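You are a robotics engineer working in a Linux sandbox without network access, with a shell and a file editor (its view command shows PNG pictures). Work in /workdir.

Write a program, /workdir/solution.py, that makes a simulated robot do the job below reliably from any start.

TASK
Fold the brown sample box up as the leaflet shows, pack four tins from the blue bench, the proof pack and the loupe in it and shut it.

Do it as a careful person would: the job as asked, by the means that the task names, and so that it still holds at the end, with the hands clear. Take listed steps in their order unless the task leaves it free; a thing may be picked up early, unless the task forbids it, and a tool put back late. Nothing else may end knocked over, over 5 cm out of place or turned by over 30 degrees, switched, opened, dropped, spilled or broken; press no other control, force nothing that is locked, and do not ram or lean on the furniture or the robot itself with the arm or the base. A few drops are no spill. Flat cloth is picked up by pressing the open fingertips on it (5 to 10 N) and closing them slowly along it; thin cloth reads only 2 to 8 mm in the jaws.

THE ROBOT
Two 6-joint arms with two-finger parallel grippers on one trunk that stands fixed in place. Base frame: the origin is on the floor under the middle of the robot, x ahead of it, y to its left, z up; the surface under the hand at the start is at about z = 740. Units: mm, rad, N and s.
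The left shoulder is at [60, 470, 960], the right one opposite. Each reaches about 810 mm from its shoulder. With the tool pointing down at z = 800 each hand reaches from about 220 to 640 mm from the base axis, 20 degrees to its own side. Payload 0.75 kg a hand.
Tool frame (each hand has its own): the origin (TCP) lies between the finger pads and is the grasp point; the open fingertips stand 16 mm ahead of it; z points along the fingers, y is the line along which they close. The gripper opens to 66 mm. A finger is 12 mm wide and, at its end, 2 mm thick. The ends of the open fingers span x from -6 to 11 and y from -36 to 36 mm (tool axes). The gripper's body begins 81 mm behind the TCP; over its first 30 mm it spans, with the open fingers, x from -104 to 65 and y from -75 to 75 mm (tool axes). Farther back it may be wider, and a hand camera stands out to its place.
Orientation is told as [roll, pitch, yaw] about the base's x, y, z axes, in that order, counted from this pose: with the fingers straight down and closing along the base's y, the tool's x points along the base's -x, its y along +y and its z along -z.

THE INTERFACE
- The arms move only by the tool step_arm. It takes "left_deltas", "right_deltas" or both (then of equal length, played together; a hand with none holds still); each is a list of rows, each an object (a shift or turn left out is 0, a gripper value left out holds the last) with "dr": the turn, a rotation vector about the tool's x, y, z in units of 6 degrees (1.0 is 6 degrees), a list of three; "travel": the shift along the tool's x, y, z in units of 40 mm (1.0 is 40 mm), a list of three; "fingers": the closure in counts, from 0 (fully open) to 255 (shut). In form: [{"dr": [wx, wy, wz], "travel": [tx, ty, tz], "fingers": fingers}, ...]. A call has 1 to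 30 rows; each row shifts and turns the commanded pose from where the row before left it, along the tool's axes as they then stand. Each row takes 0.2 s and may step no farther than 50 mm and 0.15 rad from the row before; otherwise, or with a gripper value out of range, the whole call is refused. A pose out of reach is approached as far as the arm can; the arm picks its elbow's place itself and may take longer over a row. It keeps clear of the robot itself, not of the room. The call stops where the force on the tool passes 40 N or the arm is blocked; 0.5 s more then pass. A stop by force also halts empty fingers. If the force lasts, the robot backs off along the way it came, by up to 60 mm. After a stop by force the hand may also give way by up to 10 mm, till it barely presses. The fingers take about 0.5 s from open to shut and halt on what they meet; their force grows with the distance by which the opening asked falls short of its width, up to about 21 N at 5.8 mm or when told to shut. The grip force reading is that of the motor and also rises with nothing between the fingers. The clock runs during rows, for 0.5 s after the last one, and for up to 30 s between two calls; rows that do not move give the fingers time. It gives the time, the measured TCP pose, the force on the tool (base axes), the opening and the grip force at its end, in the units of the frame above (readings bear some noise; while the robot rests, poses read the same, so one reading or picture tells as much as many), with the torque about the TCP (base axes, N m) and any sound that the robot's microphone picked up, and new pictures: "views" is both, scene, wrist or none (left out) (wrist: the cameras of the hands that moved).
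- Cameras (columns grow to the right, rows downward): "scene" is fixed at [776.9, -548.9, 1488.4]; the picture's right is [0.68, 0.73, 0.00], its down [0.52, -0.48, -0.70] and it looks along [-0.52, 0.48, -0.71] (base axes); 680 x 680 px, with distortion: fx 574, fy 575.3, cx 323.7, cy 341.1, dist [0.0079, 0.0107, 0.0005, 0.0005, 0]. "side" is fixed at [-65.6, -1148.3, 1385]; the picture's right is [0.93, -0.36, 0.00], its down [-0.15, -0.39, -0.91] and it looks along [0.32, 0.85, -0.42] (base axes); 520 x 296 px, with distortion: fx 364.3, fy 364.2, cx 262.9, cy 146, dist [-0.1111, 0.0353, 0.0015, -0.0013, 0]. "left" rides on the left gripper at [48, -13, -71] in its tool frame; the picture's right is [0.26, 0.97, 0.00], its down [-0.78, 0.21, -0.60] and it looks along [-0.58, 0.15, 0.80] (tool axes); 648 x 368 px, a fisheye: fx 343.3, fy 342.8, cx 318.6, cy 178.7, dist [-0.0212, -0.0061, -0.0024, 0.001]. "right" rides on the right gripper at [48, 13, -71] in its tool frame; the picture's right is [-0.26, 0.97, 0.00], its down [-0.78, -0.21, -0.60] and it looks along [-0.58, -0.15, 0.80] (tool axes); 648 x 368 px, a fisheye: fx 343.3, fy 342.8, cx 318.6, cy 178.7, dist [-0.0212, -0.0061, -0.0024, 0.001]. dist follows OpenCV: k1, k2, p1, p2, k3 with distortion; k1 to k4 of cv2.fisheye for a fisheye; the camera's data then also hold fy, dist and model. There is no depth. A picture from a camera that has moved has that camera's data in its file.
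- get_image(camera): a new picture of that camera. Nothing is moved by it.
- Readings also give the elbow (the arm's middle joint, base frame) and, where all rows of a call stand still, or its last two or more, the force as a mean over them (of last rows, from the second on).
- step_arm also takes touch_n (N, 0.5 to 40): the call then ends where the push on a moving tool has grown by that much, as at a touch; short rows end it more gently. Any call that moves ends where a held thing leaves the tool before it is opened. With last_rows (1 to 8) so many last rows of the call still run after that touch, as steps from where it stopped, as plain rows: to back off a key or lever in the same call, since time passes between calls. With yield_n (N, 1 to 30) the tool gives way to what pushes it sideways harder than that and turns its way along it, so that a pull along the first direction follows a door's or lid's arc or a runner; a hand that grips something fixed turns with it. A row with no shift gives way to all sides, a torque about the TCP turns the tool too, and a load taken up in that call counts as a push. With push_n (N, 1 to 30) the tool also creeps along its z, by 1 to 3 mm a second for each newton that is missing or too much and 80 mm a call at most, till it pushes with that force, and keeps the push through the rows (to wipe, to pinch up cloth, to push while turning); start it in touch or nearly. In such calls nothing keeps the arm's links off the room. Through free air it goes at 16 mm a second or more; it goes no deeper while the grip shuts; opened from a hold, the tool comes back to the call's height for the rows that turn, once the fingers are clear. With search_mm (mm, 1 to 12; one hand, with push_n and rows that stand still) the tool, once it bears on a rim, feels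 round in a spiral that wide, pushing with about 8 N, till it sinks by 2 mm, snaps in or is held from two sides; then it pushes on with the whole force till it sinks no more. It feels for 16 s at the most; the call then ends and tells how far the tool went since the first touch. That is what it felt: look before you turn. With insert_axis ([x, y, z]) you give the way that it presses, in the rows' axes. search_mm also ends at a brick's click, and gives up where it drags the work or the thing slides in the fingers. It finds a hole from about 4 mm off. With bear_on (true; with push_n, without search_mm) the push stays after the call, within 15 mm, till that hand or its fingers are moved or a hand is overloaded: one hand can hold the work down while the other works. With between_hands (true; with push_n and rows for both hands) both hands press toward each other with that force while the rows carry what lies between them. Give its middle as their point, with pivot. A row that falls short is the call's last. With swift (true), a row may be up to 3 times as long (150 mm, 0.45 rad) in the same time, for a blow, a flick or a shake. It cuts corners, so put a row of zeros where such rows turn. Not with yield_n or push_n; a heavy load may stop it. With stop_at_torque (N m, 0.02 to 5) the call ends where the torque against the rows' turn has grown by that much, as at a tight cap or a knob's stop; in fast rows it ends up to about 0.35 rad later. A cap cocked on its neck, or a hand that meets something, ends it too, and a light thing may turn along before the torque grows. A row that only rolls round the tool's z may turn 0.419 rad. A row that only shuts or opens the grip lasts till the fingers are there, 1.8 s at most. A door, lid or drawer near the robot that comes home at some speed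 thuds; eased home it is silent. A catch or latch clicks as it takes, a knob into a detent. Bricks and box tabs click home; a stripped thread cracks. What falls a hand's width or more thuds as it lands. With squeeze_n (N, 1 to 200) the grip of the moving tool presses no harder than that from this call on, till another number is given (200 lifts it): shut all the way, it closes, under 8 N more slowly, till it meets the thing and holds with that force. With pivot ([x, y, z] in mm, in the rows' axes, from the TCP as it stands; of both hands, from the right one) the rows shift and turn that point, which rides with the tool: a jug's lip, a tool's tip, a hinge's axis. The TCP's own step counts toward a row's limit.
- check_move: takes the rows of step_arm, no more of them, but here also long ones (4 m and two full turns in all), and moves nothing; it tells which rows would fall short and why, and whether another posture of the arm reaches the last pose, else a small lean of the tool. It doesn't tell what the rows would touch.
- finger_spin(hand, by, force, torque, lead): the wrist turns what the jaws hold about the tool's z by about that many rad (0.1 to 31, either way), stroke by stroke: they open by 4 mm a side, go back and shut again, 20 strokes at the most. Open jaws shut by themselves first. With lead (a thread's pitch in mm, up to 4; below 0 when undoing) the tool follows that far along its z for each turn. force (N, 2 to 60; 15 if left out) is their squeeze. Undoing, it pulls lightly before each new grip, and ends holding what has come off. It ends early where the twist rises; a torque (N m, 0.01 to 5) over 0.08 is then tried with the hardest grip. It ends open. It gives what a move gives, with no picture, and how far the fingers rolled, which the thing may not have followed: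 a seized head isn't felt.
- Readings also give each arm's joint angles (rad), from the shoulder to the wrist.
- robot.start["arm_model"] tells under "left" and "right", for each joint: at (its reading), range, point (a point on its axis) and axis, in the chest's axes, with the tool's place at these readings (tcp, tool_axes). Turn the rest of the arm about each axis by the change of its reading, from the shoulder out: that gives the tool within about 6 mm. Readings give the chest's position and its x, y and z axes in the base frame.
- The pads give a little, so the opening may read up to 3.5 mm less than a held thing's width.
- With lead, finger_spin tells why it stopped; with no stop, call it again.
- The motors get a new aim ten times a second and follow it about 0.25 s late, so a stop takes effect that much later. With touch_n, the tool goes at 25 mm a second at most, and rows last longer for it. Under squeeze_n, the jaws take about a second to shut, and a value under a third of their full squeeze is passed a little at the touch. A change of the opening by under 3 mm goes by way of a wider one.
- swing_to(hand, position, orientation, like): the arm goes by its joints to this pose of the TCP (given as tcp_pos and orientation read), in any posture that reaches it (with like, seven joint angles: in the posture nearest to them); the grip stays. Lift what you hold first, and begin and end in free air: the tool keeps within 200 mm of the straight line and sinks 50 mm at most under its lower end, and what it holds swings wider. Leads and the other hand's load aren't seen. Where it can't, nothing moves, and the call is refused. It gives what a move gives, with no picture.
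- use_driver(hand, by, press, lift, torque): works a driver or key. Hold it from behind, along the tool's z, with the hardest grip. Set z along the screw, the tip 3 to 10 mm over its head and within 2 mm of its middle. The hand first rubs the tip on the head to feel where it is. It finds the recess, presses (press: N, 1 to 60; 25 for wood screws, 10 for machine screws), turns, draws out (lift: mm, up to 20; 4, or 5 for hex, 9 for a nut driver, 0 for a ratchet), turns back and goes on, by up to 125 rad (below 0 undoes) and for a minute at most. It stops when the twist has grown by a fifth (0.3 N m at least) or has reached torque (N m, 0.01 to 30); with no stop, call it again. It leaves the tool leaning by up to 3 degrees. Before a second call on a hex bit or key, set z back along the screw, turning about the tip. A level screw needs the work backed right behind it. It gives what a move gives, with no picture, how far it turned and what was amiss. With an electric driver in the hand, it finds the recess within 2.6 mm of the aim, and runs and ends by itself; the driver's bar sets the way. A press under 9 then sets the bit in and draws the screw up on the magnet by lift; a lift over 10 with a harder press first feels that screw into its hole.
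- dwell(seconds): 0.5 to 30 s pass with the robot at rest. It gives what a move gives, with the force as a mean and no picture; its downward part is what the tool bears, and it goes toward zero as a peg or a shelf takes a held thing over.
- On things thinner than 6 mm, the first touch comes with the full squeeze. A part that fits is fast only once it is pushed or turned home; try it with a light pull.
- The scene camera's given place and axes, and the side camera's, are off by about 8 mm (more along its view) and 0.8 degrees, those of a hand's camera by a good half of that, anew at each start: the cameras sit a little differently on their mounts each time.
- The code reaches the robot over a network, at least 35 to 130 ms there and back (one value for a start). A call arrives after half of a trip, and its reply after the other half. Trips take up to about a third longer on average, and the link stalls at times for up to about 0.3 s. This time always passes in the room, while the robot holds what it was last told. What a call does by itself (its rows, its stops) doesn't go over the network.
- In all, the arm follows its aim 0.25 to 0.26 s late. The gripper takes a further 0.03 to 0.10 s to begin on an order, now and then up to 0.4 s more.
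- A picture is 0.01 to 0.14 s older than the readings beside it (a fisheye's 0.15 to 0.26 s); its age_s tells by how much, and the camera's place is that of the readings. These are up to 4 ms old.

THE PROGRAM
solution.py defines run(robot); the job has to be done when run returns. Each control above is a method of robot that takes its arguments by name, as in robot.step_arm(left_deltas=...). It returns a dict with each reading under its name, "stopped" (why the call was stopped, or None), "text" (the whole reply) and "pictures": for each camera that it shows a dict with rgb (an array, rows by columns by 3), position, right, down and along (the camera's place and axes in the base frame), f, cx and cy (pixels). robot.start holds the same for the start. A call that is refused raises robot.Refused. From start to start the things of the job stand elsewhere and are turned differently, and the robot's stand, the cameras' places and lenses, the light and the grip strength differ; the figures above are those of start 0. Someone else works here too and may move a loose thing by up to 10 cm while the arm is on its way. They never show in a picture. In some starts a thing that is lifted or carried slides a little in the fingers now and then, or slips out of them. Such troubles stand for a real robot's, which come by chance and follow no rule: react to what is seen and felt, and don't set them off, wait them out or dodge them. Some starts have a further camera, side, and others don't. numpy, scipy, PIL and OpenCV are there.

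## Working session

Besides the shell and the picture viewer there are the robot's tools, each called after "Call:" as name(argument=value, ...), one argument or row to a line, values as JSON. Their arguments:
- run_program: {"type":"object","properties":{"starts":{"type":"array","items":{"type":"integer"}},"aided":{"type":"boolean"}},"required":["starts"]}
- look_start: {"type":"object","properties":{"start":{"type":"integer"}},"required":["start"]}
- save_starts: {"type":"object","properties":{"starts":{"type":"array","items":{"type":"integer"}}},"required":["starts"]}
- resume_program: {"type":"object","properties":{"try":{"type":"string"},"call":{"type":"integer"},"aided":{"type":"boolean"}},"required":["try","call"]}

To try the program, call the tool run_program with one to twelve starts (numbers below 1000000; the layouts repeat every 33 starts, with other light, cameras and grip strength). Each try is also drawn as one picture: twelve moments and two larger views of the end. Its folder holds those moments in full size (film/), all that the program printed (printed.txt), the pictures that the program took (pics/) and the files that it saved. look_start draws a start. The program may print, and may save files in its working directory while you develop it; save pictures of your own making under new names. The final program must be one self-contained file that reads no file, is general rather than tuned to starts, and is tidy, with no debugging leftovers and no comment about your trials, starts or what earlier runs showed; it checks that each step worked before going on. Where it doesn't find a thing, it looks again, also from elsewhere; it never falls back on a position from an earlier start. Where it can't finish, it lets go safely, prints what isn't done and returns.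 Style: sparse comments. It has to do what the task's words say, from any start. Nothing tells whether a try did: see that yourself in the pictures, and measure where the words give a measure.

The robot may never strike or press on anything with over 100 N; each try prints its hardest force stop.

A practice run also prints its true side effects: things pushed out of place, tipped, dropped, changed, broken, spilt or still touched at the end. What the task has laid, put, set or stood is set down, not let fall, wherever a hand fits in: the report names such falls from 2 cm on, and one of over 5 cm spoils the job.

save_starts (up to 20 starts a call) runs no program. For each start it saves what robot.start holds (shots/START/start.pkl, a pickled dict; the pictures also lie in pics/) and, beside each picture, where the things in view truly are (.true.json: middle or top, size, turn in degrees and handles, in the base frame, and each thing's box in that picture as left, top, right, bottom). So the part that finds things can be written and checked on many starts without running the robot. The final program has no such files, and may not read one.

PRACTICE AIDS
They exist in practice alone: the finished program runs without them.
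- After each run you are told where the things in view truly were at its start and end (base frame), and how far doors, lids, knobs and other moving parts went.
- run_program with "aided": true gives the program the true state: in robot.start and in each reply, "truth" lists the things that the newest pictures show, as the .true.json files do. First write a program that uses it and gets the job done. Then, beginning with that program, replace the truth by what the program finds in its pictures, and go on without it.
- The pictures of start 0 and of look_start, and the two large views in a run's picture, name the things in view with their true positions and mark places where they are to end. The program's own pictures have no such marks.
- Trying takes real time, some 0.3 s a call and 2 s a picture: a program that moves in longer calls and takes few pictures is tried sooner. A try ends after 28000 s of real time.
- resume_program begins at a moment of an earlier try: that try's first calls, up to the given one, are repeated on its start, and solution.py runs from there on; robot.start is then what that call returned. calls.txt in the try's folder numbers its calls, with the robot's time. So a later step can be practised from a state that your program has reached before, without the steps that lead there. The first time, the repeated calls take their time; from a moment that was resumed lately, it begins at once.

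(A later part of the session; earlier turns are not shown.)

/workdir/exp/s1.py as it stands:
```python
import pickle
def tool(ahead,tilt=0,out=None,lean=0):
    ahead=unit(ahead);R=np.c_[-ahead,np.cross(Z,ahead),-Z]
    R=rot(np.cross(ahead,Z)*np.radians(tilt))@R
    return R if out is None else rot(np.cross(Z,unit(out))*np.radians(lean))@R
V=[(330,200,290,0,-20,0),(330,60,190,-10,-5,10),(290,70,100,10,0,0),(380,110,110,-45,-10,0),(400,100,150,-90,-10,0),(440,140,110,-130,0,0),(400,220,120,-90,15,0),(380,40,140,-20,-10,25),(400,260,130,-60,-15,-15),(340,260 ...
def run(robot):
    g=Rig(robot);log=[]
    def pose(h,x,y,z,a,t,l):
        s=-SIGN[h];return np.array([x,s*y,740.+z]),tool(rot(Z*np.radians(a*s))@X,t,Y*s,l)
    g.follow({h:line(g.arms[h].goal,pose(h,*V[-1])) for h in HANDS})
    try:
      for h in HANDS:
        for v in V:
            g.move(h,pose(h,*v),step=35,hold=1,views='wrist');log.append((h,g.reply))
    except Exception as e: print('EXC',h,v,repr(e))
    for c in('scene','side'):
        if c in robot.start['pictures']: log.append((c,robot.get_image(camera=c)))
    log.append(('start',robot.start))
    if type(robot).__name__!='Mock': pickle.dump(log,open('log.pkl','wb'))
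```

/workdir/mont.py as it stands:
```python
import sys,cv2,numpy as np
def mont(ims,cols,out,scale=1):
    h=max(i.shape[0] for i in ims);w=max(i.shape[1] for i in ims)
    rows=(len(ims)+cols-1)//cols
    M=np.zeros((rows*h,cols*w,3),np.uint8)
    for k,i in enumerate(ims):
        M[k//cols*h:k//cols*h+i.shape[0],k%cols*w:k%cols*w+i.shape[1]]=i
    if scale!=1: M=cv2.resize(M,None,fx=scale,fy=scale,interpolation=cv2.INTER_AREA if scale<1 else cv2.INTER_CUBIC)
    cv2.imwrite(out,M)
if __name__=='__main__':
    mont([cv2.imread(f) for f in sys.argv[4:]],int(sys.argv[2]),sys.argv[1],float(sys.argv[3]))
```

```bash
cd /workdir && cat src/things.py exp/off.py; sed -n '/^def run\|^VIEWS\|^def script/,$p' exp/s1.py | head -80
```

```text
THING_HEIGHT = 19.0
WIDTH = {'tin': 43.0, 'loupe': 40.0, 'proof pack': 40.0}
RADIUS = {'tin': 21.5, 'loupe': 20.0, 'proof pack': 34.0}
WANTED = {'tin': 4, 'loupe': 1, 'proof pack': 1}


class Thing:
    def __init__(self, kind, xy, yaw=0.0, score=1.0):
        self.kind, self.xy, self.yaw, self.score = kind, np.array(xy, float), yaw, score

    def covers(self, plane, margin=0.0):
        along, across = np.moveaxis(np.abs((plane[..., :2] - self.xy) @ rot(Z * self.yaw)[:2, :2]), -1, 0)
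        if self.kind == 'proof pack':
            return (along < 27.5 + margin) & (across < 20 + margin)
        return np.hypot(along, across) < RADIUS[self.kind] + margin


def overlay(views, plane):
    """The views laid on a level plane: mean colour, edge directions (angle doubled) and how well each spot is seen."""
    colour, edges, total = 0, 0, 1e-9
    for view in views:
        pixels = view.project(plane)
        distance = np.linalg.norm(plane - view.eye, axis=-1)
        weight = cv2.erode(sample(view.unhidden(), pixels), np.ones((5, 5))) > 0.99
        weight = weight * ((view.eye[2] - BENCH) / distance) ** 4 * (300 / distance) ** 2
        rgb = sample(view.balanced, pixels)
        log = np.log(cv2.GaussianBlur(rgb, (0, 0), 0.6) + 25)
        slope = (cv2.Sobel(log, -1, 1, 0) + 1j * cv2.Sobel(log, -1, 0, 1)) / 8
        edges = edges + weight * np.sum(slope ** 2, -1) / (np.sum(np.abs(slope) ** 2, -1) + 0.035 ** 2)
        colour, total = colour + weight[..., None] * rgb, total + weight
    return colour / total[..., None], edges / total, total


def stencil(kind, yaw, cell):
    """The edges that the top of such a thing shows, as a filter for edge directions."""
    if kind == 'proof pack':
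        t = np.linspace(-1, 1, 40)
        lines = [(s * 27.5 + 19j * t, 1, 1.0) for s in (-1, 1)] + [(26 * t + s * 20j, -1, 1.3) for s in (-1, 1)]
        lines += [(s * 17.7 + 17j * t, 1, 0.5) for s in (-1, 1)]
    else:
        ring = np.exp(2j * np.pi * np.arange(120) / 120)
        lines = [(r * ring, ring ** 2, w) for r, w in zip((16, 21.3) if kind == 'tin' else (13.3, 18.6), (2, 1))]
    half, turn = int(38 / cell), np.exp(1j * yaw)
    y, x = np.mgrid[-half:half + 1, -half:half + 1]
    kernel = total = 0
    for points, direction, weight in lines:
        blots = weight * np.exp(-np.abs((x + 1j * y)[..., None] - points * turn / cell) ** 2 / 0.5)
        kernel, total = kernel + np.sum(blots * direction * turn ** 2, -1), total + blots.sum()
    return kernel / total


def find_things(views, bounds, cell=1.5, floor=0.0):
    plane = grid(*bounds, cell, BENCH + floor + THING_HEIGHT - 0.5)
    colour, edges, _ = overlay(views, plane)
    red, green, blue = np.moveaxis(colour / (colour.mean(-1, keepdims=True) + 10), -1, 0)
    found = []
    for kind in WANTED:
        yaws = np.radians(np.arange(0, 180, 3)) if kind == 'proof pack' else np.zeros(1)
        kernels = [stencil(kind, yaw, cell) for yaw in yaws]
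        scores = np.array([cv2.filter2D(np.float32(edges.real), -1, k.real) + cv2.filter2D(np.float32(edges.imag), -1, k.imag)
                           for k in kernels])
        best = scores.max(0)
        for row, col in np.argwhere((best > 0.36) & (best == ndimage.maximum_filter(best, int(25 / cell)))):
            thing = Thing(kind, plane[row, col, :2], yaws[scores[:, row, col].argmax()], best[row, col])
            top = thing.covers(plane, -1)
            pink, grass = (np.minimum(red, blue) - green)[top], (green - np.maximum(red, blue))[top]
            thing.marks = np.percentile(pink, 98), np.percentile(grass, 75)
            if (np.percentile(grass, 75) > 0.04) == (kind == 'loupe') and (kind != 'proof pack' or np.percentile(pink, 98) > 0.02):
                found.append(thing)
    things = []
    for thing in sorted(found, key=lambda t: -t.score):
        if all(np.linalg.norm(thing.xy - other.xy) > 35 for other in things):
            things.append(thing)
    return things
from scipy.optimize import least_squares
import pickle,sys,time,glob
for f in('kin','arms','sight','things'): exec(compile(open(f'src/{f}.py').read(),f,'exec'))
from mont import mont
np.set_printoptions(suppress=True,linewidth=190)
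REF={'back wall':(0,104.2),'lid':(0,203.2),'lid flap':(0,297.8),'inner wall':(0,-155.7),'front wall':(0,-104.3),'wall top':(0,-130.3),'left lid wing':(-109.2,206.1),'right lid wing':(109.2,206.1),'left side':(-119.2,0),'right side':(119.2,0),'':(0,0),'left back ear':(-119,103.6),'right back ear':(119,103.6),'left front ear':(-119,-106.7),'right front ear':(119,-106.7)}
def boxpose(T):
    A=[];B=[]
    for t in T:
        if t['name'].startswith('brown') and t['name'][17:] in REF: A.append(complex(*REF[t['name'][17:]]));B.append(complex(*t['centre'][:2]))
    A=np.array(A);B=np.array(B);a=np.angle(np.sum((B-B.mean())*np.conj(A-A.mean())));c=B.mean()-A.mean()*np.exp(1j*a)
    return np.array([c.real,c.imag,a])
def draw(v,box=None):
    im=np.clip(v.balanced,0,255).astype(np.uint8)[...,::-1].copy()
    b=box or v.edges[0]
    cs,_=cv2.findContours(v.silhouette(b),cv2.RETR_LIST,cv2.CHAIN_APPROX_NONE);cv2.drawContours(im,cs,-1,(0,0,255),1)
    if v.edges:
        for p in v.edges[3]: cv2.circle(im,tuple(np.round(p).astype(int)),1,(0,255,0),-1)
    return im
def calib(L,use=range(12)):
    cams={h:Camera(Unknown([.02,.008,.008,.025,.03,.03])) for h in HANDS};cams.update(scene=Camera(),side=Camera())
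    V=[];box=None;known=set()
    for i in [k+12*j for k in use for j in(0,1)]+list(range(24,len(L)-1)):
        h,l=L[i];v=View(cams[h],l['pictures'][h],Arm(h,l) if h in HANDS else None);v.i=i
        if h not in known:
            sc,seen=v.find_blank();v.sc=sc
            if sc<.15: continue
            box=box or Box(seen);align(v,seen,box);known.add(h)
        match(box,[v],(30,20,12,6,4) if len(V)<8 or h not in HANDS else (12,6,4),V);V.append(v)
    for h in HANDS:
        U=[v for v in V if v.camera is cams[h]];U[0].find_fingers(U)
    match(box,V,(4,3),[])
    return cams,box,V
if __name__=='__main__':
  for d in sorted(glob.glob('runs/046*')):
    L=pickle.load(open(d+'/log.pkl','rb'));t=time.time();cams,box,V=calib(L)
    e=box.place.value-boxpose(sum([l[1].get('truth',[]) for l in L],[]))
    print(d[-2:],'%.0fs'%(time.time()-t),(e*[1,1,57.3]).round(2),[round(v.sc,2) for v in V if hasattr(v,'sc')],' '.join('%d/%.1f'%(len(v.misses),np.median(np.abs(v.misses))) for v in V if len(v.misses)<25 or np.median(np.abs(v.misses))>.4))
    for h in HANDS: print('   ',np.degrees(cams[h].joints.value).round(2),cams[h].mount.value[:3].round(1),np.degrees(cams[h].mount.value[3:]).round(2),'slack',np.std([v.slack.value/v.slack.spread for v in V if v.camera is cams[h]],0).round(1))
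  print(np.degrees(cams[h].joints.doubt),cams[h].mount.doubt,box.place.doubt)
def run(robot):
    g=Rig(robot);log=[]
    def pose(h,x,y,z,a,t,l):
        s=-SIGN[h];return np.array([x,s*y,740.+z]),tool(rot(Z*np.radians(a*s))@X,t,Y*s,l)
    g.follow({h:line(g.arms[h].goal,pose(h,*V[-1])) for h in HANDS})
    try:
      for h in HANDS:
        for v in V:
            g.move(h,pose(h,*v),step=35,hold=1,views='wrist');log.append((h,g.reply))
    except Exception as e: print('EXC',h,v,repr(e))
    for c in('scene','side'):
        if c in robot.start['pictures']: log.append((c,robot.get_image(camera=c)))
    log.append(('start',robot.start))
    if type(robot).__name__!='Mock': pickle.dump(log,open('log.pkl','wb'))
```

```bash
cd /workdir && cat exp/dev.py exp/lid.py
```

```text
import pickle,copy,base64,zlib,traceback
np.set_printoptions(suppress=True,linewidth=170)
def aimv(z,y):
    z=unit(z);y=unit(np.array(y,float)-z*(np.array(y)@z));return np.c_[np.cross(y,z),y,z]
def tool(ahead,tilt=0,out=None,lean=0):
    """fingers down, camera looking along 'ahead', tilted that way; leaning over to 'out'"""
    ahead=unit(ahead);R=np.c_[-ahead,np.cross(Z,ahead),-Z]
    R=rot(np.cross(ahead,Z)*np.radians(tilt))@R
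    return R if out is None else rot(np.cross(Z,unit(out))*np.radians(lean))@R
class Dev(Rig):
    def __init__(s,robot):
        Rig.__init__(s,robot);s.n=0;s.states={};s.ang={};s.tip={h:TIP for h in HANDS};s.z0={'left':1.2,'right':2.2}
        s.arms['left'].offset=np.radians([.64,-.21,.42,1.5,-2.36,1.61]);s.arms['right'].offset=np.radians([.12,-.15,-.3,.54,.68,-1.57])
        for a in s.arms.values(): a.rest()
        if STATE: s.__dict__.update({k:v for k,v in STATE.items() if k!='arms'});[s.arms[h].__dict__.update(STATE['arms'][h]) for h in HANDS]
        else: s.locate()
    def locate(s):
        for t in s.reply['truth']:
            if t['name']=='brown sample box': s.c=np.r_[t['centre'][:2],740.];s.B=rot(Z*np.radians(t['yaw']));return
        print('no box in truth')
    def take(s,reply):
        Rig.take(s,reply);s.n+=1
        s.states[s.n]=copy.deepcopy({**{k:v for k,v in s.__dict__.items() if k not in('robot','reply','states','arms')},'arms':{h:a.__dict__ for h,a in s.arms.items()}})
        snd=[v for k,v in s.reply.items() if 'sound' in k or 'heard' in k]
        if snd: print(s.n,'SOUND',snd)
    def P(s,h,p,R):
        R=s.B@R;return s.c+Z*s.z0[h]+s.B@np.array(p,float)-R@np.array(s.tip[h]),R
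    def to(s,h,R,*ps,want=None,**k):
        if want is not None: s.arms[h].want=s.B@np.array(want,float)
        s.move(h,*[s.P(h,p,R) for p in ps],**k)
    def wait(s,t):
        while t>0: s.take(s.robot.dwell(seconds=min(t,30)));t-=30
    def look(s,views='both'):
        s.follow({h:[s.arms[h].goal] for h in HANDS},views=views)
    def show(s,h,tag=''):
        a=s.arms[h];f=lambda P:(s.B.T@(P[0]+P[1]@np.array(s.tip[h])-s.c)-Z*s.z0[h]).round(1)
        T=s.reply.get('truth',[])
        o=' '.join(sorted({f"{''.join(w[0] for w in t['name'][17:].split()) if t['name'][17:]!='lid' else 'lid'}={t['now']:.0f}" for t in T if abs(t.get('now',0))>1.9}))
        b=['box %d %d %d y%d t%d'%(*t['centre'],t['yaw'],t['tilt']) for t in T if t['name']=='brown sample box'][:1]
        print(s.n,tag,h[0],f(a.goal),'at',f(a.pose),'F',(s.B.T@a.force).round().astype(int),'w',a.opening,s.reply[h+'_grasp_force'],*b,o)
    def pin(s,h,uv,ahead,tilt=40,force=17,z=2.8):
        R=tool(ahead,tilt);s.tip[h]=np.array([8,0,16.])
        s.to(h,R,[*uv,max(75,z+30)],opening=66);s.to(h,R,[*uv,z+11],step=12);s.settle(h)
        s.to(h,R,[*uv,z],step=4);s.press(h,[0,0,-force])
    def unpin(s,h,up=70):
        s.press(h,[0,0,0]);p,R=s.arms[h].goal;s.move(h,(p+Z*up,R))
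    def drag(s,h,d):
        a=s.arms[h];f=a.want.copy();d=np.r_[d,0.]
        s.press(h,unit(d)*3-Z*8);s.move(h,(a.goal[0]+d,a.goal[1]),step=6,hold=1);s.press(h,f);s.locate()
    def flap(s,h,at,out,length,ahead,tilt=25,top=140,hold=0,push=5,lift=2,release=True,hard=()):
        at=np.r_[at,1.4];out=np.array(out,float);R=tool(ahead,tilt,out,10)
        s.tip[h]=np.array([2.5+6*np.sign(tilt),33*np.sign(R[:,1]@out),16])
        e=at*[1,1,0]+out*length
        s.to(h,R,e+out*7+Z*75,opening=66);s.to(h,R,e+out*7+Z*12,step=12)
        s.to(h,R,e+out*7,step=4,want=-4*Z,hold=1)
        s.to(h,R,e,step=3,want=-2*Z-push*out,hold=1);s.to(h,R,want=-push*out,hold=1)
        s.to(h,R,e+Z*7,step=3,hold=1)
        s.to(h,R,e+Z*6+out*2,step=3,want=0*Z,hold=1)
        s.to(h,R,e+out*2,step=3,want=-4*Z,hold=1)
        s.to(h,R,e-out,step=3,want=-3*Z-push*out,hold=1)
        s.to(h,R,want=-1*Z-push*out,hold=1);s.to(h,R,want=1*Z-push*out,hold=1)
        arc=lambda th,r,off=0:at+r*(out*np.cos(np.radians(th))+Z*np.sin(np.radians(th)))
        s.to(h,R,*[arc(t,length-2)-Z for t in(10,20,30)],step=4,want=lift*Z-push*out)
        s.to(h,R,arc(45,length-4),arc(60,length-8),step=5,want=-push*.8*out);s.show(h,60)
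        r=length-9
        if top>100:
            s.to(h,R,arc(80,r),arc(100,r),step=6,want=-3.5*out)
            s.to(h,R,arc(120,r),arc(top,r),step=6,want=-2.5*out-2.5*Z,hold=1);s.show(h,'top')
            for f in hard: s.to(h,R,want=-(.4*out+.92*Z)*f,hold=4);s.show(h,f)
        else:
            s.to(h,R,arc(75,r),arc(top,r),step=6,want=-1.5*out,hold=1);s.show(h,'top')
        s.wait(hold)
        if release:
            s.to(h,R,arc(110,r),arc(80,r),arc(70,r)+Z*45,step=10,want=0*Z);s.show(h,'rest');s.locate()
        return R
    def ear(s,h,su,sv,top=108,hold=0):
        out=np.array([su*.5,sv*.87,0]);R=tool(np.cross(out,Z)*sv,0,out,22);s.tip[h]=np.array([2.5,33*np.sign(R[:,1]@out),16])
        pt=lambda th,r=44,z=10:np.array([su*(97-r*np.sin(np.radians(th))),sv*(78.2+r*np.cos(np.radians(th))),z])
        s.to(h,R,pt(-32,50,70),opening=66);s.to(h,R,pt(-32,50,16),step=15)
        s.to(h,R,pt(0),pt(25),pt(50),pt(75),pt(top,42),step=6,hold=1);s.show(h,'ear')
        s.wait(hold)
        s.to(h,R,pt(80,44),pt(50,48,15),pt(45,48,70),step=12);s.show(h,'rest')
def jaw(g,h,keys,u=0,side=1,step=5,hold=0,want=None,ahead=X,**k):
    """keys: (v,z,lean to +v,opening) of the fingertip on the 'side' of v"""
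    a=g.arms[h];path=[];ws=[];at=a.goal;w0=a.asked
    if want is not None: a.want=g.B@np.array(want,float)
    for v,z,lean,w in keys:
        R=tool(ahead,0,Y,lean);g.tip[h]=np.array([2.5,side*w/2*np.sign(R[1,1]),16])
        to=g.P(h,[u,v,z],R);seg=line(at,to,step,.08)
        path+=seg;ws+=list(np.linspace(w0,w,len(seg)+1)[1:]);at,w0=to,w
    g.follow({h:path+[at]*hold},opening=ws+[w0]*hold,**k)
def run(robot):
    g=Dev(robot)
    try: script(g)
    except Exception as e: print('EXC',repr(e)[:300],[f.lineno for f in traceback.extract_tb(e.__traceback__)]);g.show('left');g.show('right');assert not type(robot).__name__=='Mock',traceback.format_exc()
    if not type(robot).__name__=='Mock': pickle.dump(g.states,open('states.pkl','wb'))
def ang(g,name):
    for t in g.reply['truth']:
        if t['name']=='brown sample box lid' and 'pivot' in t:
            p=g.B.T@(np.array(t['centre'])-g.c)-[0,81.5,1.4];l=np.radians(t['now'])
            g.ang['back wall']=np.degrees(np.arctan2(p[2],p[1])-np.arctan2(76.6*np.sin(l),45+76.6*np.cos(l)));g.ang['lid']=t['now']
    for t in g.reply['truth']:
        if t['name']=='brown sample box '+name: g.ang[name]=t['now']
    return g.ang.get(name,0.)
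def dirv(deg): return np.array([0,np.cos(np.radians(deg)),np.sin(np.radians(deg))])
def wingpose(g,h,s,bw,lid,phi,along=104,r=21,sign=1,back=0):
    d=dirv(bw+lid);m=dirv(bw+lid+90);f=np.radians(phi)
    w=s*X*np.cos(f)+m*np.sin(f);n=-s*X*np.sin(f)+m*np.cos(f)
    t=np.radians(np.interp(phi,[50,135],[0,28]));R=aimv(-d*np.cos(t)-w*np.sin(t),n*sign)
    p=np.array([s*92.1,81.5,1.4])+45*dirv(bw)+along*d+r*w
    g.tip[h]=TIP
    return g.P(h,p-R[:,2]*back,R)
def wing(g,s,top,sign,hold=5):
    h='left';bw,lid=ang(g,'back wall'),ang(g,'lid');P=lambda phi,**k:wingpose(g,h,s,bw,lid,phi,sign=sign,**k)
    g.move(h,P(0,back=110),opening=66);g.move(h,P(0),step=15);g.show(h,'at')
    g.move(h,opening=0,hold=2);g.show(h,'grip')
    g.move(h,*[P(f) for f in range(15,91,15)]);g.show(h,90)
    g.move(h,*[P(f) for f in np.linspace(90,top,4)[1:]],hold=1,views='both');g.show(h,'top')
    g.wait(hold)
    g.move(h,*[P(f) for f in np.linspace(top,80,4)[1:]]);g.move(h,opening=30,hold=2);g.move(h,P(80,back=110));g.show(h,'rest')
MOCK={'back wall':48}
def ear2(g,h,su,sv,sign,top=112,tilt=20,first=0,hold=0):
    def P(phi,up=0):
        f=np.radians(phi);w=np.array([-su*np.sin(f),sv*np.cos(f),0]);t=np.radians(np.interp(phi,[90,150],[tilt,-8]))
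        R=aimv(-Z*np.cos(t)-w*np.sin(t),np.cross(Z,w)*sign);g.tip[h]=TIP
        return g.P(h,np.array([su*96.3,sv*78.2,27+up])+w*42,R)
    g.move(h,P(first,45),opening=40);g.move(h,P(first),step=15);g.move(h,opening=0,hold=2);g.show(h,'grip')
    g.move(h,*[P(f) for f in np.linspace(first,top,9)[1:]],hold=1);g.show(h,'top');g.wait(hold)
    g.move(h,*[P(f) for f in np.linspace(top,top*.58,5)[1:]]);g.move(h,opening=25,hold=1);g.move(h,P(top*.58,45));g.show(h,'rest')
def tipat(g,h):
    p,R=g.arms[h].pose;return g.B.T@(p+R@g.tip[h]-g.c)-Z*g.z0[h]
def anchor(g,h,R,p):
    a=g.arms[h];a.goal=g.P(h,p,R);a.q_goal=inverse(h,a.goal[0]+a.trim,a.goal[1],near=a.q_goal)
def slide(g,h,R,e,out,push,start):
    g.to(h,R,e+out*start+Z*6,step=4,want=0*Z,hold=1)
    for _ in range(3):
        miss=e+out*start+Z*6-tipat(g,h)
        if np.linalg.norm(miss)<1.2: break
        g.arms[h].trim+=g.B@miss*.7;g.move(h,hold=1)
    g.to(h,R,e+out*start,step=3,want=-2*Z,hold=1)
    p=tipat(g,h);z0=p[2];down=1;log=[((p-e)@out,p[2])]
    for k in range(7):
        a=np.r_[p[:2],z0];anchor(g,h,R,a)
        g.to(h,R,a-out*1.5,want=-push*out-down*Z,hold=1)
        q=tipat(g,h);gap=(q-e)@out;log.append((gap,q[2]));z0=min(z0,q[2])
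        if q[2]>z0+.9: down+=1.5
        elif (p-q)@out<.5:
            if gap<2: break
            down-=1.5
        p=q
    print('  slide',np.round(log,1).tolist(),down,g.arms[h].trim.round(1))
    return np.r_[q[:2],z0]
def catch(g,h,R,e,out,push=5,strokes=2):
    g.to(h,R,e+out*7+Z*75,opening=66);g.to(h,R,e+out*6+Z*14,step=12)
    for k in range(strokes):
        p=slide(g,h,R,e,out,push,5 if k==0 else 3);anchor(g,h,R,p)
        g.to(h,R,p+Z*7,step=3,want=-push*out+Z,hold=1);q=tipat(g,h);print('  lifted',((q-e)@out).round(1),q[2].round(1))

def lidshow(g,tag=''):
    g.show('left',tag);print('     bw %.0f lid %.0f'%(ang(g,'back wall'),ang(g,'lid')))
def flappose(g,h,bw,lid,phi,r=8,back=0,u=0):
    p=np.array([u,81.5,1.4])+45*dirv(bw)+153.2*dirv(bw+lid)+(r+back)*dirv(bw+lid+phi);g.tip[h]=TIP
    return g.P(h,p,tool(X,0,Y,90-bw-lid-phi))
def lidflap(g,top,low=15,hold=5):
    h='left';bw=ang(g,'back wall');P=lambda b,phi,**k:flappose(g,h,b,0,phi,**k)
    g.move(h,P(bw,0,back=70),opening=66);g.move(h,P(bw,0),step=15);g.move(h,opening=0,hold=2);lidshow(g,'grip')
    g.move(h,*[P(bw+(low-bw)*t,top*t) for t in np.linspace(0,1,10)[1:]],hold=1,views='both');lidshow(g,'top');g.wait(hold)
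    g.move(h,*[P(low+(bw-4-low)*t,top*(1-.42*t)) for t in np.linspace(0,1,5)[1:]]);g.move(h,opening=40,hold=2);g.move(h,P(bw-4,top*.58,back=70),views='both');lidshow(g,'rest')
def lidpt(al,a=100,bw=90):
    b=min(al,bw);p=np.array([0,81.5,1.4])+45*dirv(b)+a*dirv(al)-1.4*dirv(al+90);return p[1],p[2]
def corner(g,h,al,beta,uA,a,swing,dip,ysign,lift=0):
    """tip A on the lid at (uA,a); the other tip lies 'swing' degrees round from the front towards +u, 'dip' under the lid"""
    d,N=dirv(al),dirv(al-90);sw,dp=np.radians([swing,dip]);b=(d*np.cos(sw)+X*np.sin(sw))*np.cos(dp)-N*np.sin(dp)
    z=-dirv(beta);R=aimv(z-b*(z@b),-b*ysign)
    g.tip[h]=np.array([2.5,33*ysign,16.])
    return g.P(h,np.array([uA,81.5,46.4])+a*d+(1.4+lift+6*abs(R[:,0]@N))*N,R)
def both(g,keys,step=6,hold=0,**k):
    P={h:[] for h in HANDS};at={h:g.arms[h].goal for h in HANDS}
    for key in keys:
        n=max(len(line(at[h],p,step)) for h,p in zip(HANDS,key))
        for h,p in zip(HANDS,key): P[h]+=[blend(at[h],p,(i+1)/n) for i in range(n)];at[h]=p
    g.follow({h:P[h]+[at[h]]*hold for h in HANDS},**k)
def pack(g,h,xy,uv,yaw=None,width=43):
    a=g.arms[h];xy=np.r_[xy,0.];r=xy-shoulder(h)*[1,1,0]
    ahead=unit(r)
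    if yaw is not None: ahead=rot(Z*np.radians(yaw))@X;ahead*=np.sign(ahead@r)
    tilt=np.degrees(np.arcsin(np.clip((np.linalg.norm(r)-545)/216,0,1)))
    R=tool(ahead,tilt);at=lambda p,R,z:(p*[1,1,0]+Z*(740+g.z0[h]+z)-R@[2.5,0,11],R)
    g.move(h,at(xy,R,170),opening=66);g.move(h,at(xy,R,35));g.settle(h);g.move(h,at(xy,R,11),step=10);g.move(h,opening=0,hold=3);print('grip',a.opening)
    to=g.c+g.B@np.r_[uv,0.];Q=tool(g.B@X if yaw is not None else g.B@[1,SIGN[h],0],tilt)
    g.move(h,at(xy,R,100),at(xy*.7+to*.3-X*30,R,190 if h=='left' else 100),at(to-X*20,Q,130),at(to,Q,70));g.move(h,at(to,Q,30),step=12);g.settle(h);g.move(h,at(to,Q,13),step=6,hold=1);g.move(h,opening=width+8,hold=3);g.move(h,at(to,Q,70),step=12);g.move(h,at(to-X*20,Q,150))
```

```bash
cd /workdir && for f in e12 e13 e14 e15 e16 e17 e18 e19 e20 e21 e24 e25 e26; do echo "## $f"; sed -n '/^def script/,$p' exp/$f.py; done; grep -n "^V *=" -A6 exp/s1.py
```

```text
## e12
def script(g):
    a=g.arms['right'];out=[]
    def rows(*poses):
        at=a.aim;r=[]
        for p,R in poses:
            r.append({'travel':(at[1].T@(p-at[0])/40).tolist(),'dr':(rotvec(at[1].T@R)/np.radians(6)).tolist()});at=(p,R)
        return r
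    def ok(R,z,y=-120,x=170):
        t=g.robot.check_move(right_deltas=rows((np.array([380,y,850.]),R),(np.array([380,y,z]),R),(np.array([x,y,z]),R)))['text']
        m=re.search(r'row 3: the arm would meet the robot.s body; short by ([\d.]+)',t)
        return int(x+float(m[1])) if m else t[:60]
    g.move('left',(np.array([300,400,1020.]),DOWN))
    for w in(66,0):
        g.move('right',opening=w,hold=3)
        for nm,R in(('+v',tool([0,1,0])),('+v25',tool([0,1,0],25)),('+v45',tool([0,1,0],45)),('+v25 l10',tool([0,1,0],25,[-1,0,0],10)),('+v45 l10',tool([0,1,0],45,[-1,0,0],10)),('+v0 l10',tool([0,1,0],0,[-1,0,0],10)),('+v0 l5',tool([0,1,0],0,[-1,0,0],5)),('+u',tool([1,0,0])),('+u20',tool([1,0,0],20)),('+u40',tool([1,0,0],40)),('+uv',tool([1,1,0])),('+uv30',tool([1,1,0],30)),('-uv',tool([-1,1,0]))):
            print(w,nm,[ok(R,z) for z in(745,760,780,800,830)])
    print([ok(tool([1,0,0],20),760,y) for y in(-450,-350,-250,-50)])
## e13
def script(g):
    h='right';g.locate()
    g.flap('right',[96.3,-30],[1,0,0],44.3,[0,1,0],hold=12,top=146,hard=(10,16))
    g.flap('right',[-96.3,-30],[-1,0,0],44.3,[0,1,0],hold=12,top=146,hard=(10,))
    g.ear('right',-1,-1);g.ear('right',1,-1);g.locate()
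    g.unpin('left',30);g.pin('left',[0,68],[0,-1,0],45)
    R=g.flap(h,[-10,-81.5],[0,-1,0],93.3,[1,0,0],tilt=0,top=88,push=4,lift=1,release=False);g.locate()
    jaw(g,h,[(-85,60,-5,40),(-85,42,0,10)],side=-1,hold=1,views='both');g.show(h)
    pt=lambda th,r=40:(-81.5-r*np.cos(np.radians(th))+1.4*np.sin(np.radians(th)),1.4+r*np.sin(np.radians(th))+1.4*np.cos(np.radians(th)))
    jaw(g,h,[(*pt(th),l,10) for th,l in((70,10),(45,20),(15,30))],want=[0,-2,-2]);g.show(h)
    g.wait(5)
    jaw(g,h,[(*pt(45),10,10)],want=[0,0,0]);g.show(h)
    jaw(g,h,[(-95,70,5,30),(-95,105,0,30)],step=10);g.show(h,'rest')
    jaw(g,h,[(-125,105,-15,66),(-125,70,-15,66)],step=12);g.show(h)
    for key in((-85,76,-15,66),(-56,70,-15,66),(-47,58,-15,66),(-46,46,-15,66),(-47,42,-10,37),(-54,30,-5,31),(-62,22,0,22),(-72,18,0,11)):
        jaw(g,h,[key],views='both' if key[3] in(37,) else None);g.show(h)
    g.move(h,opening=0,hold=3,views='both');g.show(h)
    g.move(h,opening=40,hold=3);g.show(h)
    jaw(g,h,[(-50,90,0,66)],step=15,views='both');g.show(h)
## e14
def script(g):
    h='right'
    for key in((-85,79,-15,66),(-53,72,-15,66),(-43,60,-15,66),(-40,46,-15,66),(-41,36,-8,43),(-46,26,-4,38),(-54,18,0,30),(-62,13,0,21),(-72,11,0,11)):
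        jaw(g,h,[key]);g.show(h)
    g.move(h,opening=0,hold=3,views='both');g.show(h)
    g.move(h,opening=40,hold=3);g.show(h)
    jaw(g,h,[(-50,90,0,66)],step=15,views='both');g.show(h)
## e15
def script(g):
    h='right'
    for key in((-85,79,-15,66),(-53,72,-15,66),(-43,60,-15,66),(-40,46,-15,66),(-41,36,-8,43),(-46,26,-4,38),(-53,16,0,31),(-56,7,0,27)):
        jaw(g,h,[key])
    g.show(h)
    jaw(g,h,[(-72,7,0,11)]);g.show(h)
    g.move(h,opening=0,hold=3);g.show(h)
    for k in range(2):
        g.move(h,opening=24,hold=2);g.show(h)
        g.move(h,opening=0,hold=3);g.show(h)
    g.look()
    g.move(h,opening=40,hold=3);g.show(h)
    jaw(g,h,[(-50,90,0,66)],step=15,views='both');g.show(h)
## e16
def script(g):
    h='right'
    R=tool(X);g.tip[h]=TIP
    g.to(h,tool(Y),[0,-76,70],opening=0);R=tool(Y)
    g.to(h,R,[0,-76,49],step=5);g.show(h)
    for f in(6,12,18,24,30):
        g.to(h,R,want=[0,0,-f],hold=4);g.show(h,f)
        print([l for l in g.reply['text'].split('\n') if not l.startswith(('left','right','chest','time'))])
    g.unpin(h,40);g.show(h);g.look()
## e17
def script(g):
    h='right';g.locate();g.tip[h]=TIP;R=tool(X)
    g.to(h,R,[0,-78.2,75],opening=40);g.to(h,R,[0,-78.2,15],step=12);g.move(h,opening=0,hold=2);g.press(h,[0,0,-8]);g.show(h)
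    h='left';g.unpin(h)
    g.ear(h,-1,1);g.ear(h,1,1);g.locate()
    R=g.flap(h,[0,81.5],[0,1,0],233.5,[1,0,0],tilt=0,top=98,push=3,lift=.5,release=False,hold=3);g.look();g.show(h)
    arc=lambda th,r:np.array([0,81.5,1.4])+r*dirv(th)
    g.to(h,R,arc(75,224),arc(55,224),arc(42,228),arc(45,270),want=[0,0,0]);g.look();g.show(h,'rest')
    wing(g,1,120,SG[0])
    wing(g,-1,140,SG[1]);g.look()
SG=(-1,-1)
## e18
def script(g):
    h='left';g.press('right',[0,0,-20]);g.locate();ear2(g,h,1,1,-1,155,15,54,8);g.press('right',[0,0,0]);g.move('right',opening=40,hold=2);g.unpin('right');g.pin('right',[0,-78.2],Y,35,12,48.2);g.show('right');ear2(g,h,-1,1,1,155,0,53,8);g.unpin('right',40);grab(g);R=tool(X,0,Y,10);g.tip[h]=np.array([2.5,33,16.])
    g.press('right',[0,3.5,-20]);g.locate();catch(g,h,R,Y*315,Y,6,1);g.show(h)
    arc=lambda th,r:np.array([0,81.5,1.4])+r*dirv(th)
    g.to(h,R,arc(10,229),arc(20,228),arc(30,227),step=8,want=[0,-5,0]);g.show(h)
    g.to(h,R,arc(45,224),arc(60,220),step=8,want=[0,-2,0]);g.show(h)
    g.to(h,R,arc(75,215),arc(88,215),arc(100,215),step=12,want=[0,-1,0],hold=1);g.wait(3);g.look();g.show(h)
    g.to(h,R,arc(75,215),arc(55,220),arc(42,228),arc(45,270),want=[0,0,0]);g.look();g.show(h,'rest')
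    assert ang(g,'back wall')>30
    wing(g,1,120,-1)
    wing(g,-1,140,-1);g.look()
def grab(g):
    h='right';g.locate();g.tip[h]=TIP;R=tool(X)
    g.to(h,R,[0,-78.2,80],opening=40);g.to(h,R,[0,-78.2,15],step=12);g.move(h,opening=0,hold=2)
## e19
def script(g):
    h='right';g.locate();g.tip[h]=TIP;g.press(h,[0,0,-3])
    def tilt(d):
        M=rot(X*np.radians(d));g.to('right',M@tool(X),np.array([0,-83,0])+M@[0,4.8,15],step=3,hold=2)
    l='left';R=tool(X,0,Y,45);g.tip[l]=np.array([2.5,33,16.])
    g.to(l,R,[0,340,110],opening=66);g.to(l,R,[0,340,20])
    tilt(15);g.look();print([(t['name'][17:],t.get('now'),t['centre']) for t in g.reply['truth'] if 'lid' in t['name'] or 'back wall' in t['name']]);g.show(h)
    g.to(l,R,[0,300,8],step=8);tilt(0);g.press(h,[0,0,-15]);g.look();g.show(l)
    arc=lambda th,r:np.array([0,81.5,1.4])+r*dirv(th)
    for th,lean in((15,45),(30,45),(45,40),(60,30),(80,15),(100,5)):
        g.to(l,tool(X,0,Y,lean),arc(th,205),step=10,views='both');g.show(l,th);print(ang(g,'back wall'),ang(g,'lid'),ang(g,'lid flap'))
## e20
def script(g):
    h='left';g.locate();arc=lambda th,r:np.array([0,81.5,1.4])+r*dirv(th)
    g.wait(8)
    g.to(h,tool(X,0,Y,15),arc(75,205));g.to(h,tool(X,0,Y,35),arc(55,205),arc(42,207));g.to(h,tool(X,0,Y,35),arc(44,270));g.look();lidshow(g,'rest')
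    wing(g,1,120,-1);lidshow(g)
    wing(g,-1,140,-1);g.look();lidshow(g)
## e21
def script(g):
    h='left';g.locate()
    g.press('right',[0,0,0]);g.move('right',opening=40,hold=2);g.unpin('right');g.pin('right',[10,-78.2],Y,40,12,48.2);g.show('right')
    lidflap(g,130)
    b=ang(g,'back wall')+ang(g,'lid')
    jaw(g,h,[(270,225,20,66),(*lidpt(b-4,190),45,66)],u=-35,step=25)
    jaw(g,h,[(*lidpt(b-5),45,66)],u=-35,step=15,views='scene')
    jaw(g,h,[(*lidpt(a),45,66) for a in(55,70,85,100,115,130,145)],u=-35,step=12,views='both');lidshow(g,145)
    jaw(g,h,[(*lidpt(145),45,0)],u=-35,step=6)
    for a in(155,162,168,174,181):
        jaw(g,h,[(*lidpt(a),40,0)],u=-35,step=5,views='both');lidshow(g,a)
## e24
def script(g):
    h,r=HANDS;g.locate();g.unpin(r,60);g.to(h,tool(X),[0,230,230])
    pack(g,r,[386,-320],[0,-26],150,40);pack(g,r,[462,-280],[55,-23]);pack(g,r,[549,-331],[-55,-23])
    g.to(r,tool(Y,30),[0,-200,130],opening=66,views='scene');g.locate()
    pack(g,h,[537,337],[0,28],width=40);pack(g,h,[610,250],[53,28]);g.to(h,tool([1,-.5,0]),[0,200,220]);pack(g,h,[270,390],[-53,28])
    g.to(h,tool(X),[0,230,230],views='scene');g.locate()
    g.pin('right',[10,-78.2],Y,40,12,48.2);g.look();lidshow(g)
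    b=ang(g,'back wall')
    jaw(g,h,[(300,200,20,66),(*lidpt(b-6,190),45,66)],u=-10,step=25)
    jaw(g,h,[(*lidpt(b-6,125),45,66)],u=-10,step=15,views='scene');lidshow(g)
## e25
def script(g):
    h,r=HANDS;g.locate()
    for a in g.arms.values(): a.read(g.reply);a.halted();a.rest()
    g.to(h,tool(X),[0,260,230],opening=66);b=24
    g.pin('right',[10,-78.2],Y,40,12,48.2)
    jaw(g,h,[(300,200,20,66),(*lidpt(b-5,190),45,66)],u=-10,step=25)
    jaw(g,h,[(*lidpt(b-5,125),45,66)],u=-10,step=15)
    jaw(g,h,[(*lidpt(40,125),45,66)],u=-10,step=12)
    jaw(g,h,[(*lidpt(a,125),45,66) for a in(55,70,85,100,115,131)],u=38,step=12);g.locate()
    L=lambda al,inset,a=95,sw=90,dip=20:corner(g,h,al,np.interp(al,[131,153],[41,50]),31.5-inset,a,sw,dip,1)
    Q=lambda al,inset,lift=2:corner(g,r,al,np.interp(al,[131,152],[85,100]),-31.5+inset,105,-90,20,-1,lift)
    g.move(h,L(131,-7,125,0,-8),L(131,-7,120,45,-8),L(131,-12,110,90,-8),L(131,-12),views='scene');lidshow(g,'L')
    g.press(r,[0,0,0]);g.to(r,tool(Y,40),[0,-120,75]);g.to(r,tool(Y,10),[-70,-120,190]);g.move(r,Q(131,-12,50));g.move(r,Q(131,-12),step=10,views='scene');g.show(r);g.locate()
    g.arms[h].want=-3*X;g.arms[r].want=3*X
    both(g,[(L(131,4),Q(131,4))],hold=1,views='scene');lidshow(g,'in');g.show(r)
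    both(g,[(L(a,4),Q(a,4)) for a in(138,146,153)],views='scene');lidshow(g,'down');g.show(r)
    g.arms[h].want=0*X;g.arms[r].want=0*X
    both(g,[(L(153,-10),Q(153,-10))]);g.move(r,Q(153,-10,60));g.locate()
    g.move(h,corner(g,h,153,50,41.5,95,90,20,1,25),step=5,views='scene');lidshow(g,'free')
## e26
def script(g):
    h,r=HANDS;g.locate()
    Q=lambda al,inset,lift=0,dip=18,u=-30:corner(g,r,al,al-80,u,92-inset,0,dip,-1,lift)
    g.move(r,Q(151,-22,60));g.move(r,Q(151,-22,20),step=10);g.settle(r);g.move(r,Q(155,-22),step=6,views='scene');g.show(r);g.locate()
    g.tip[h]=np.array([8.5,0,16.]);R=tool(Y,-40)
    a=g.arms[h];g.move(h,(a.goal[0]-a.goal[1][:,2]*40,a.goal[1]));g.to(h,R,[40,90,110],[0,115,70]);g.to(h,R,[-30,100,27],step=12);g.settle(h);g.look();g.locate();lidshow(g,'free')
    g.to(h,R,[-30,83,27],step=4)
    g.arms[h].want=-1.5*Y;g.arms[r].want=1.5*Y
    g.move(r,Q(158,-18),Q(159,2),step=5,hold=1,views='scene');g.show(r,'in')
    g.move(r,Q(166,2),Q(171,2),step=5,views='scene');g.show(r,'down')
    g.arms[h].want=0*Y;g.arms[r].want=0*Y
    g.move(r,Q(172,-3,0,-5),Q(180,-3,0,-10),step=5);g.show(r,'shut');g.press(r,[0,0,-8],views='scene');g.show(r,'press');g.wait(15)
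    g.unpin(r,130);g.to(h,R,[0,130,60]);g.look();g.show(r,'free');g.wait(20);g.to(r,g.B.T@g.arms[r].goal[1],[0,-200,230],views='scene');g.show(r,'end')
6:V=[(330,200,290,0,-20,0),(330,60,190,-10,-5,10),(290,70,100,10,0,0),(380,110,110,-45,-10,0),(400,100,150,-90,-10,0),(440,140,110,-130,0,0),(400,220,120,-90,15,0),(380,40,140,-20,-10,25),(400,260,130,-60,-15,-15),(340,260,110,0,-10,0),(420,330,260,0,-25,0),(300,380,280,0,-25,0)]
7-def run(robot):
8-    g=Rig(robot);log=[]
9-    def pose(h,x,y,z,a,t,l):
10-        s=-SIGN[h];return np.array([x,s*y,740.+z]),tool(rot(Z*np.radians(a*s))@X,t,Y*s,l)
11-    g.follow({h:line(g.arms[h].goal,pose(h,*V[-1])) for h in HANDS})
12-    try:
```

```bash
cd /workdir && cat mock.py v.py mk.sh; ls runs/045_start24 runs/045_start24/film; tail -30 runs/045_start24/printed.txt
```

```text
# kinematic stand-in for dry runs: python3 mock.py [start]
import sys,runpy,pickle,numpy as np,io,contextlib
from scipy.spatial.transform import Rotation as Rot
S=runpy.run_path('solution.py')
class Mock:
    class Refused(Exception):pass
    def __init__(s,n):
        s.start=pickle.load(open(f'shots/{n}/start.pkl','rb'));s.start['truth']=__import__('util').truth(n);s.r=dict(s.start);s.calls=0
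        s.aim={h:S['Arm'](h,s.start).aim for h in S['HANDS']}
        if S.get('STATE'):
            T=S['STATE']
            for h,a in T['arms'].items():
                s.aim[h]=a['aim'];s.r.update({h+'_tcp_pos':a['seen'][0],h+'_orientation':Rot.from_matrix(a['seen'][1]@S['DOWN']).as_euler('xyz'),h+'_joint angles':np.insert(a['q'],2,0)})
            s.r['truth']=[dict(name='brown sample box',centre=T['c'],yaw=np.degrees(np.arctan2(T['B'][1,0],T['B'][0,0])),tilt=0)]+[dict(name='brown sample box '+k,now=v) for k,v in S.get('MOCK',{}).items()]
            s.start=dict(s.r)
    def step_arm(s,**k):
        s.calls+=1;r=dict(s.r);r['stopped']=None
        for h in S['HANDS']:
            for row in k.get(h+'_deltas',[]):
                p,R=s.aim[h];t=np.array(row['travel'])*40;d=np.array(row['dr'])*np.radians(6)
                if np.linalg.norm(t)>50 or np.linalg.norm(d)>.15: raise s.Refused('too far')
                s.aim[h]=(p+R@t,R@S['rot'](d))
                if 'fingers' in row: r[h+'_opening']=round(66*(1-row['fingers']/255),1)
                q=S['inverse'](h,*s.aim[h],near=np.delete(r[h+'_joint angles'],2))
                q=q+S['SAG']*S['gravity'](h,q);p,R=S['chain'](h,q)[:2]
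                r[h+'_tcp_pos']=p;r[h+'_orientation']=Rot.from_matrix(R@S['DOWN']).as_euler('xyz');r[h+'_joint angles']=np.insert(q,2,0)
        s.r=r;return r
    def dwell(s,**k): return s.r
    def get_image(s,**k): return s.r
m=Mock(int(sys.argv[1]) if len(sys.argv)>1 else 24)
if 1: S['run'](m)
print('dry run ok, calls',m.calls)
# v.py run cam-regex cols scale [crop x0 y0 x1 y1 for scene]
import sys,glob,re,cv2,os
from mont import mont
d=sorted(glob.glob('runs/*'))[-1] if sys.argv[1]=='.' else glob.glob(f'runs/{int(sys.argv[1]):03d}_*')[0]
fs=[f for f in sorted(glob.glob(d+'/pics/*.png')) if re.search(sys.argv[2],os.path.basename(f)) and not os.path.basename(f).startswith('000')]
ims=[]
for f in fs:
    im=cv2.imread(f)
    if 'scene' in f and len(sys.argv)>5:
        x0,y0,w=map(int,sys.argv[5:8]);im=cv2.resize(im[y0:y0+w*368//648,x0:x0+w],(648,368),interpolation=cv2.INTER_CUBIC)
    cv2.putText(im,os.path.basename(f)[:-4],(5,20),0,.6,(0,255,255),2);ims.append(im)
print(len(ims));mont(ims,int(sys.argv[3]),'view/a.png',float(sys.argv[4]))
# mk.sh script [run call]
python3 - "$@" <<'P'
import sys,glob,pickle,base64
st='STATE=None\n'
if len(sys.argv)>2:
    S=pickle.load(open(glob.glob(f'runs/{int(sys.argv[2]):03d}_*/states.pkl')[0],'rb'))[int(sys.argv[3])]
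    st=f'STATE=pickle.loads(base64.b64decode({base64.b64encode(pickle.dumps(S))!r}))\n'
open('solution.py','w').write(''.join(open(f).read() for f in('src/kin.py','src/arms.py','exp/dev.py',sys.argv[1]))+st)
P
date +%T
runs/045_start24:
calls.txt
film
film.png
pics
printed.txt
solution.py
states.pkl

runs/045_start24/film:
00_584s.png
01_615s.png
02_634s.png
03_634s.png
04_642s.png
05_646s.png
06_648s.png
07_651s.png
08_671s.png
09_671s.png
10_694s.png
11_694s.png
326  r [-30.  -21.2  95.8] at [-31.2 -19.   98.5] F [ 7 13  0] w 66.0 0.0 box 364 -22 741 y-1 t0 iw=89 lf=75 lid=62 llw=88 rbe=90 rlw=88 rs=91 wt=90
333 free l [-30. 100.  27.] at [-28.4  99.1  29.8] F [ 2 -1  4] w 66.0 0.2 box 364 -22 741 y-1 t0 bw=90 fw=89 iw=89 lbe=90 lf=75 lid=62 llw=88 wt=90
     bw 90 lid 62
335 in r [-30.  -2.  80.] at [-31.7   1.1  80.1] F [ -7 -13   3] w 66.0 0.0 box 364 -22 741 y-1 t0 bw=89 fw=89 iw=89 lbe=90 lf=98 lid=68 llw=88 wt=90
336 down r [-30.   -7.2  61.9] at [-31.7  -3.3  65.6] F [ 7 10 -1] w 66.0 0.0 box 364 -22 741 y-1 t0 bw=89 fw=89 iw=89 lbe=90 lf=100 lid=79 llw=88 wt=90
337 shut r [-30.  -13.5  47.8] at [-31.3 -10.8  51.2] F [ 6 13 -1] w 66.0 0.0 box 363 -24 741 y-1 t0 bw=88 fw=89 iw=89 lbe=90 lf=90 lid=89 llw=88 wt=90
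338 press r [-30.  -13.5  47.8] at [-31.4 -11.4  49.6] F [5 7 3] w 66.0 0.1 box 363 -24 741 y-1 t0 bw=89 fw=89 iw=89 lbe=90 lf=90 lid=90 llw=88 wt=90
343 free r [-30.  -13.5 177.8] at [-31.8 -12.1 180.2] F [ 6  9 -3] w 66.0 0.1 box 363 -24 741 y-1 t0 bw=89 lbe=90 lf=90 lid=90 llw=88 rbe=90 rlw=88 wt=90
345 end r [  -0. -200.  230.] at [  -0.3 -198.9  231.1] F [8 8 2] w 66.0 0.1 box 363 -24 741 y-1 t0 bw=89 lbe=90 lid=90 llw=88 ls=90 rbe=90 rlw=88 rs=91
```

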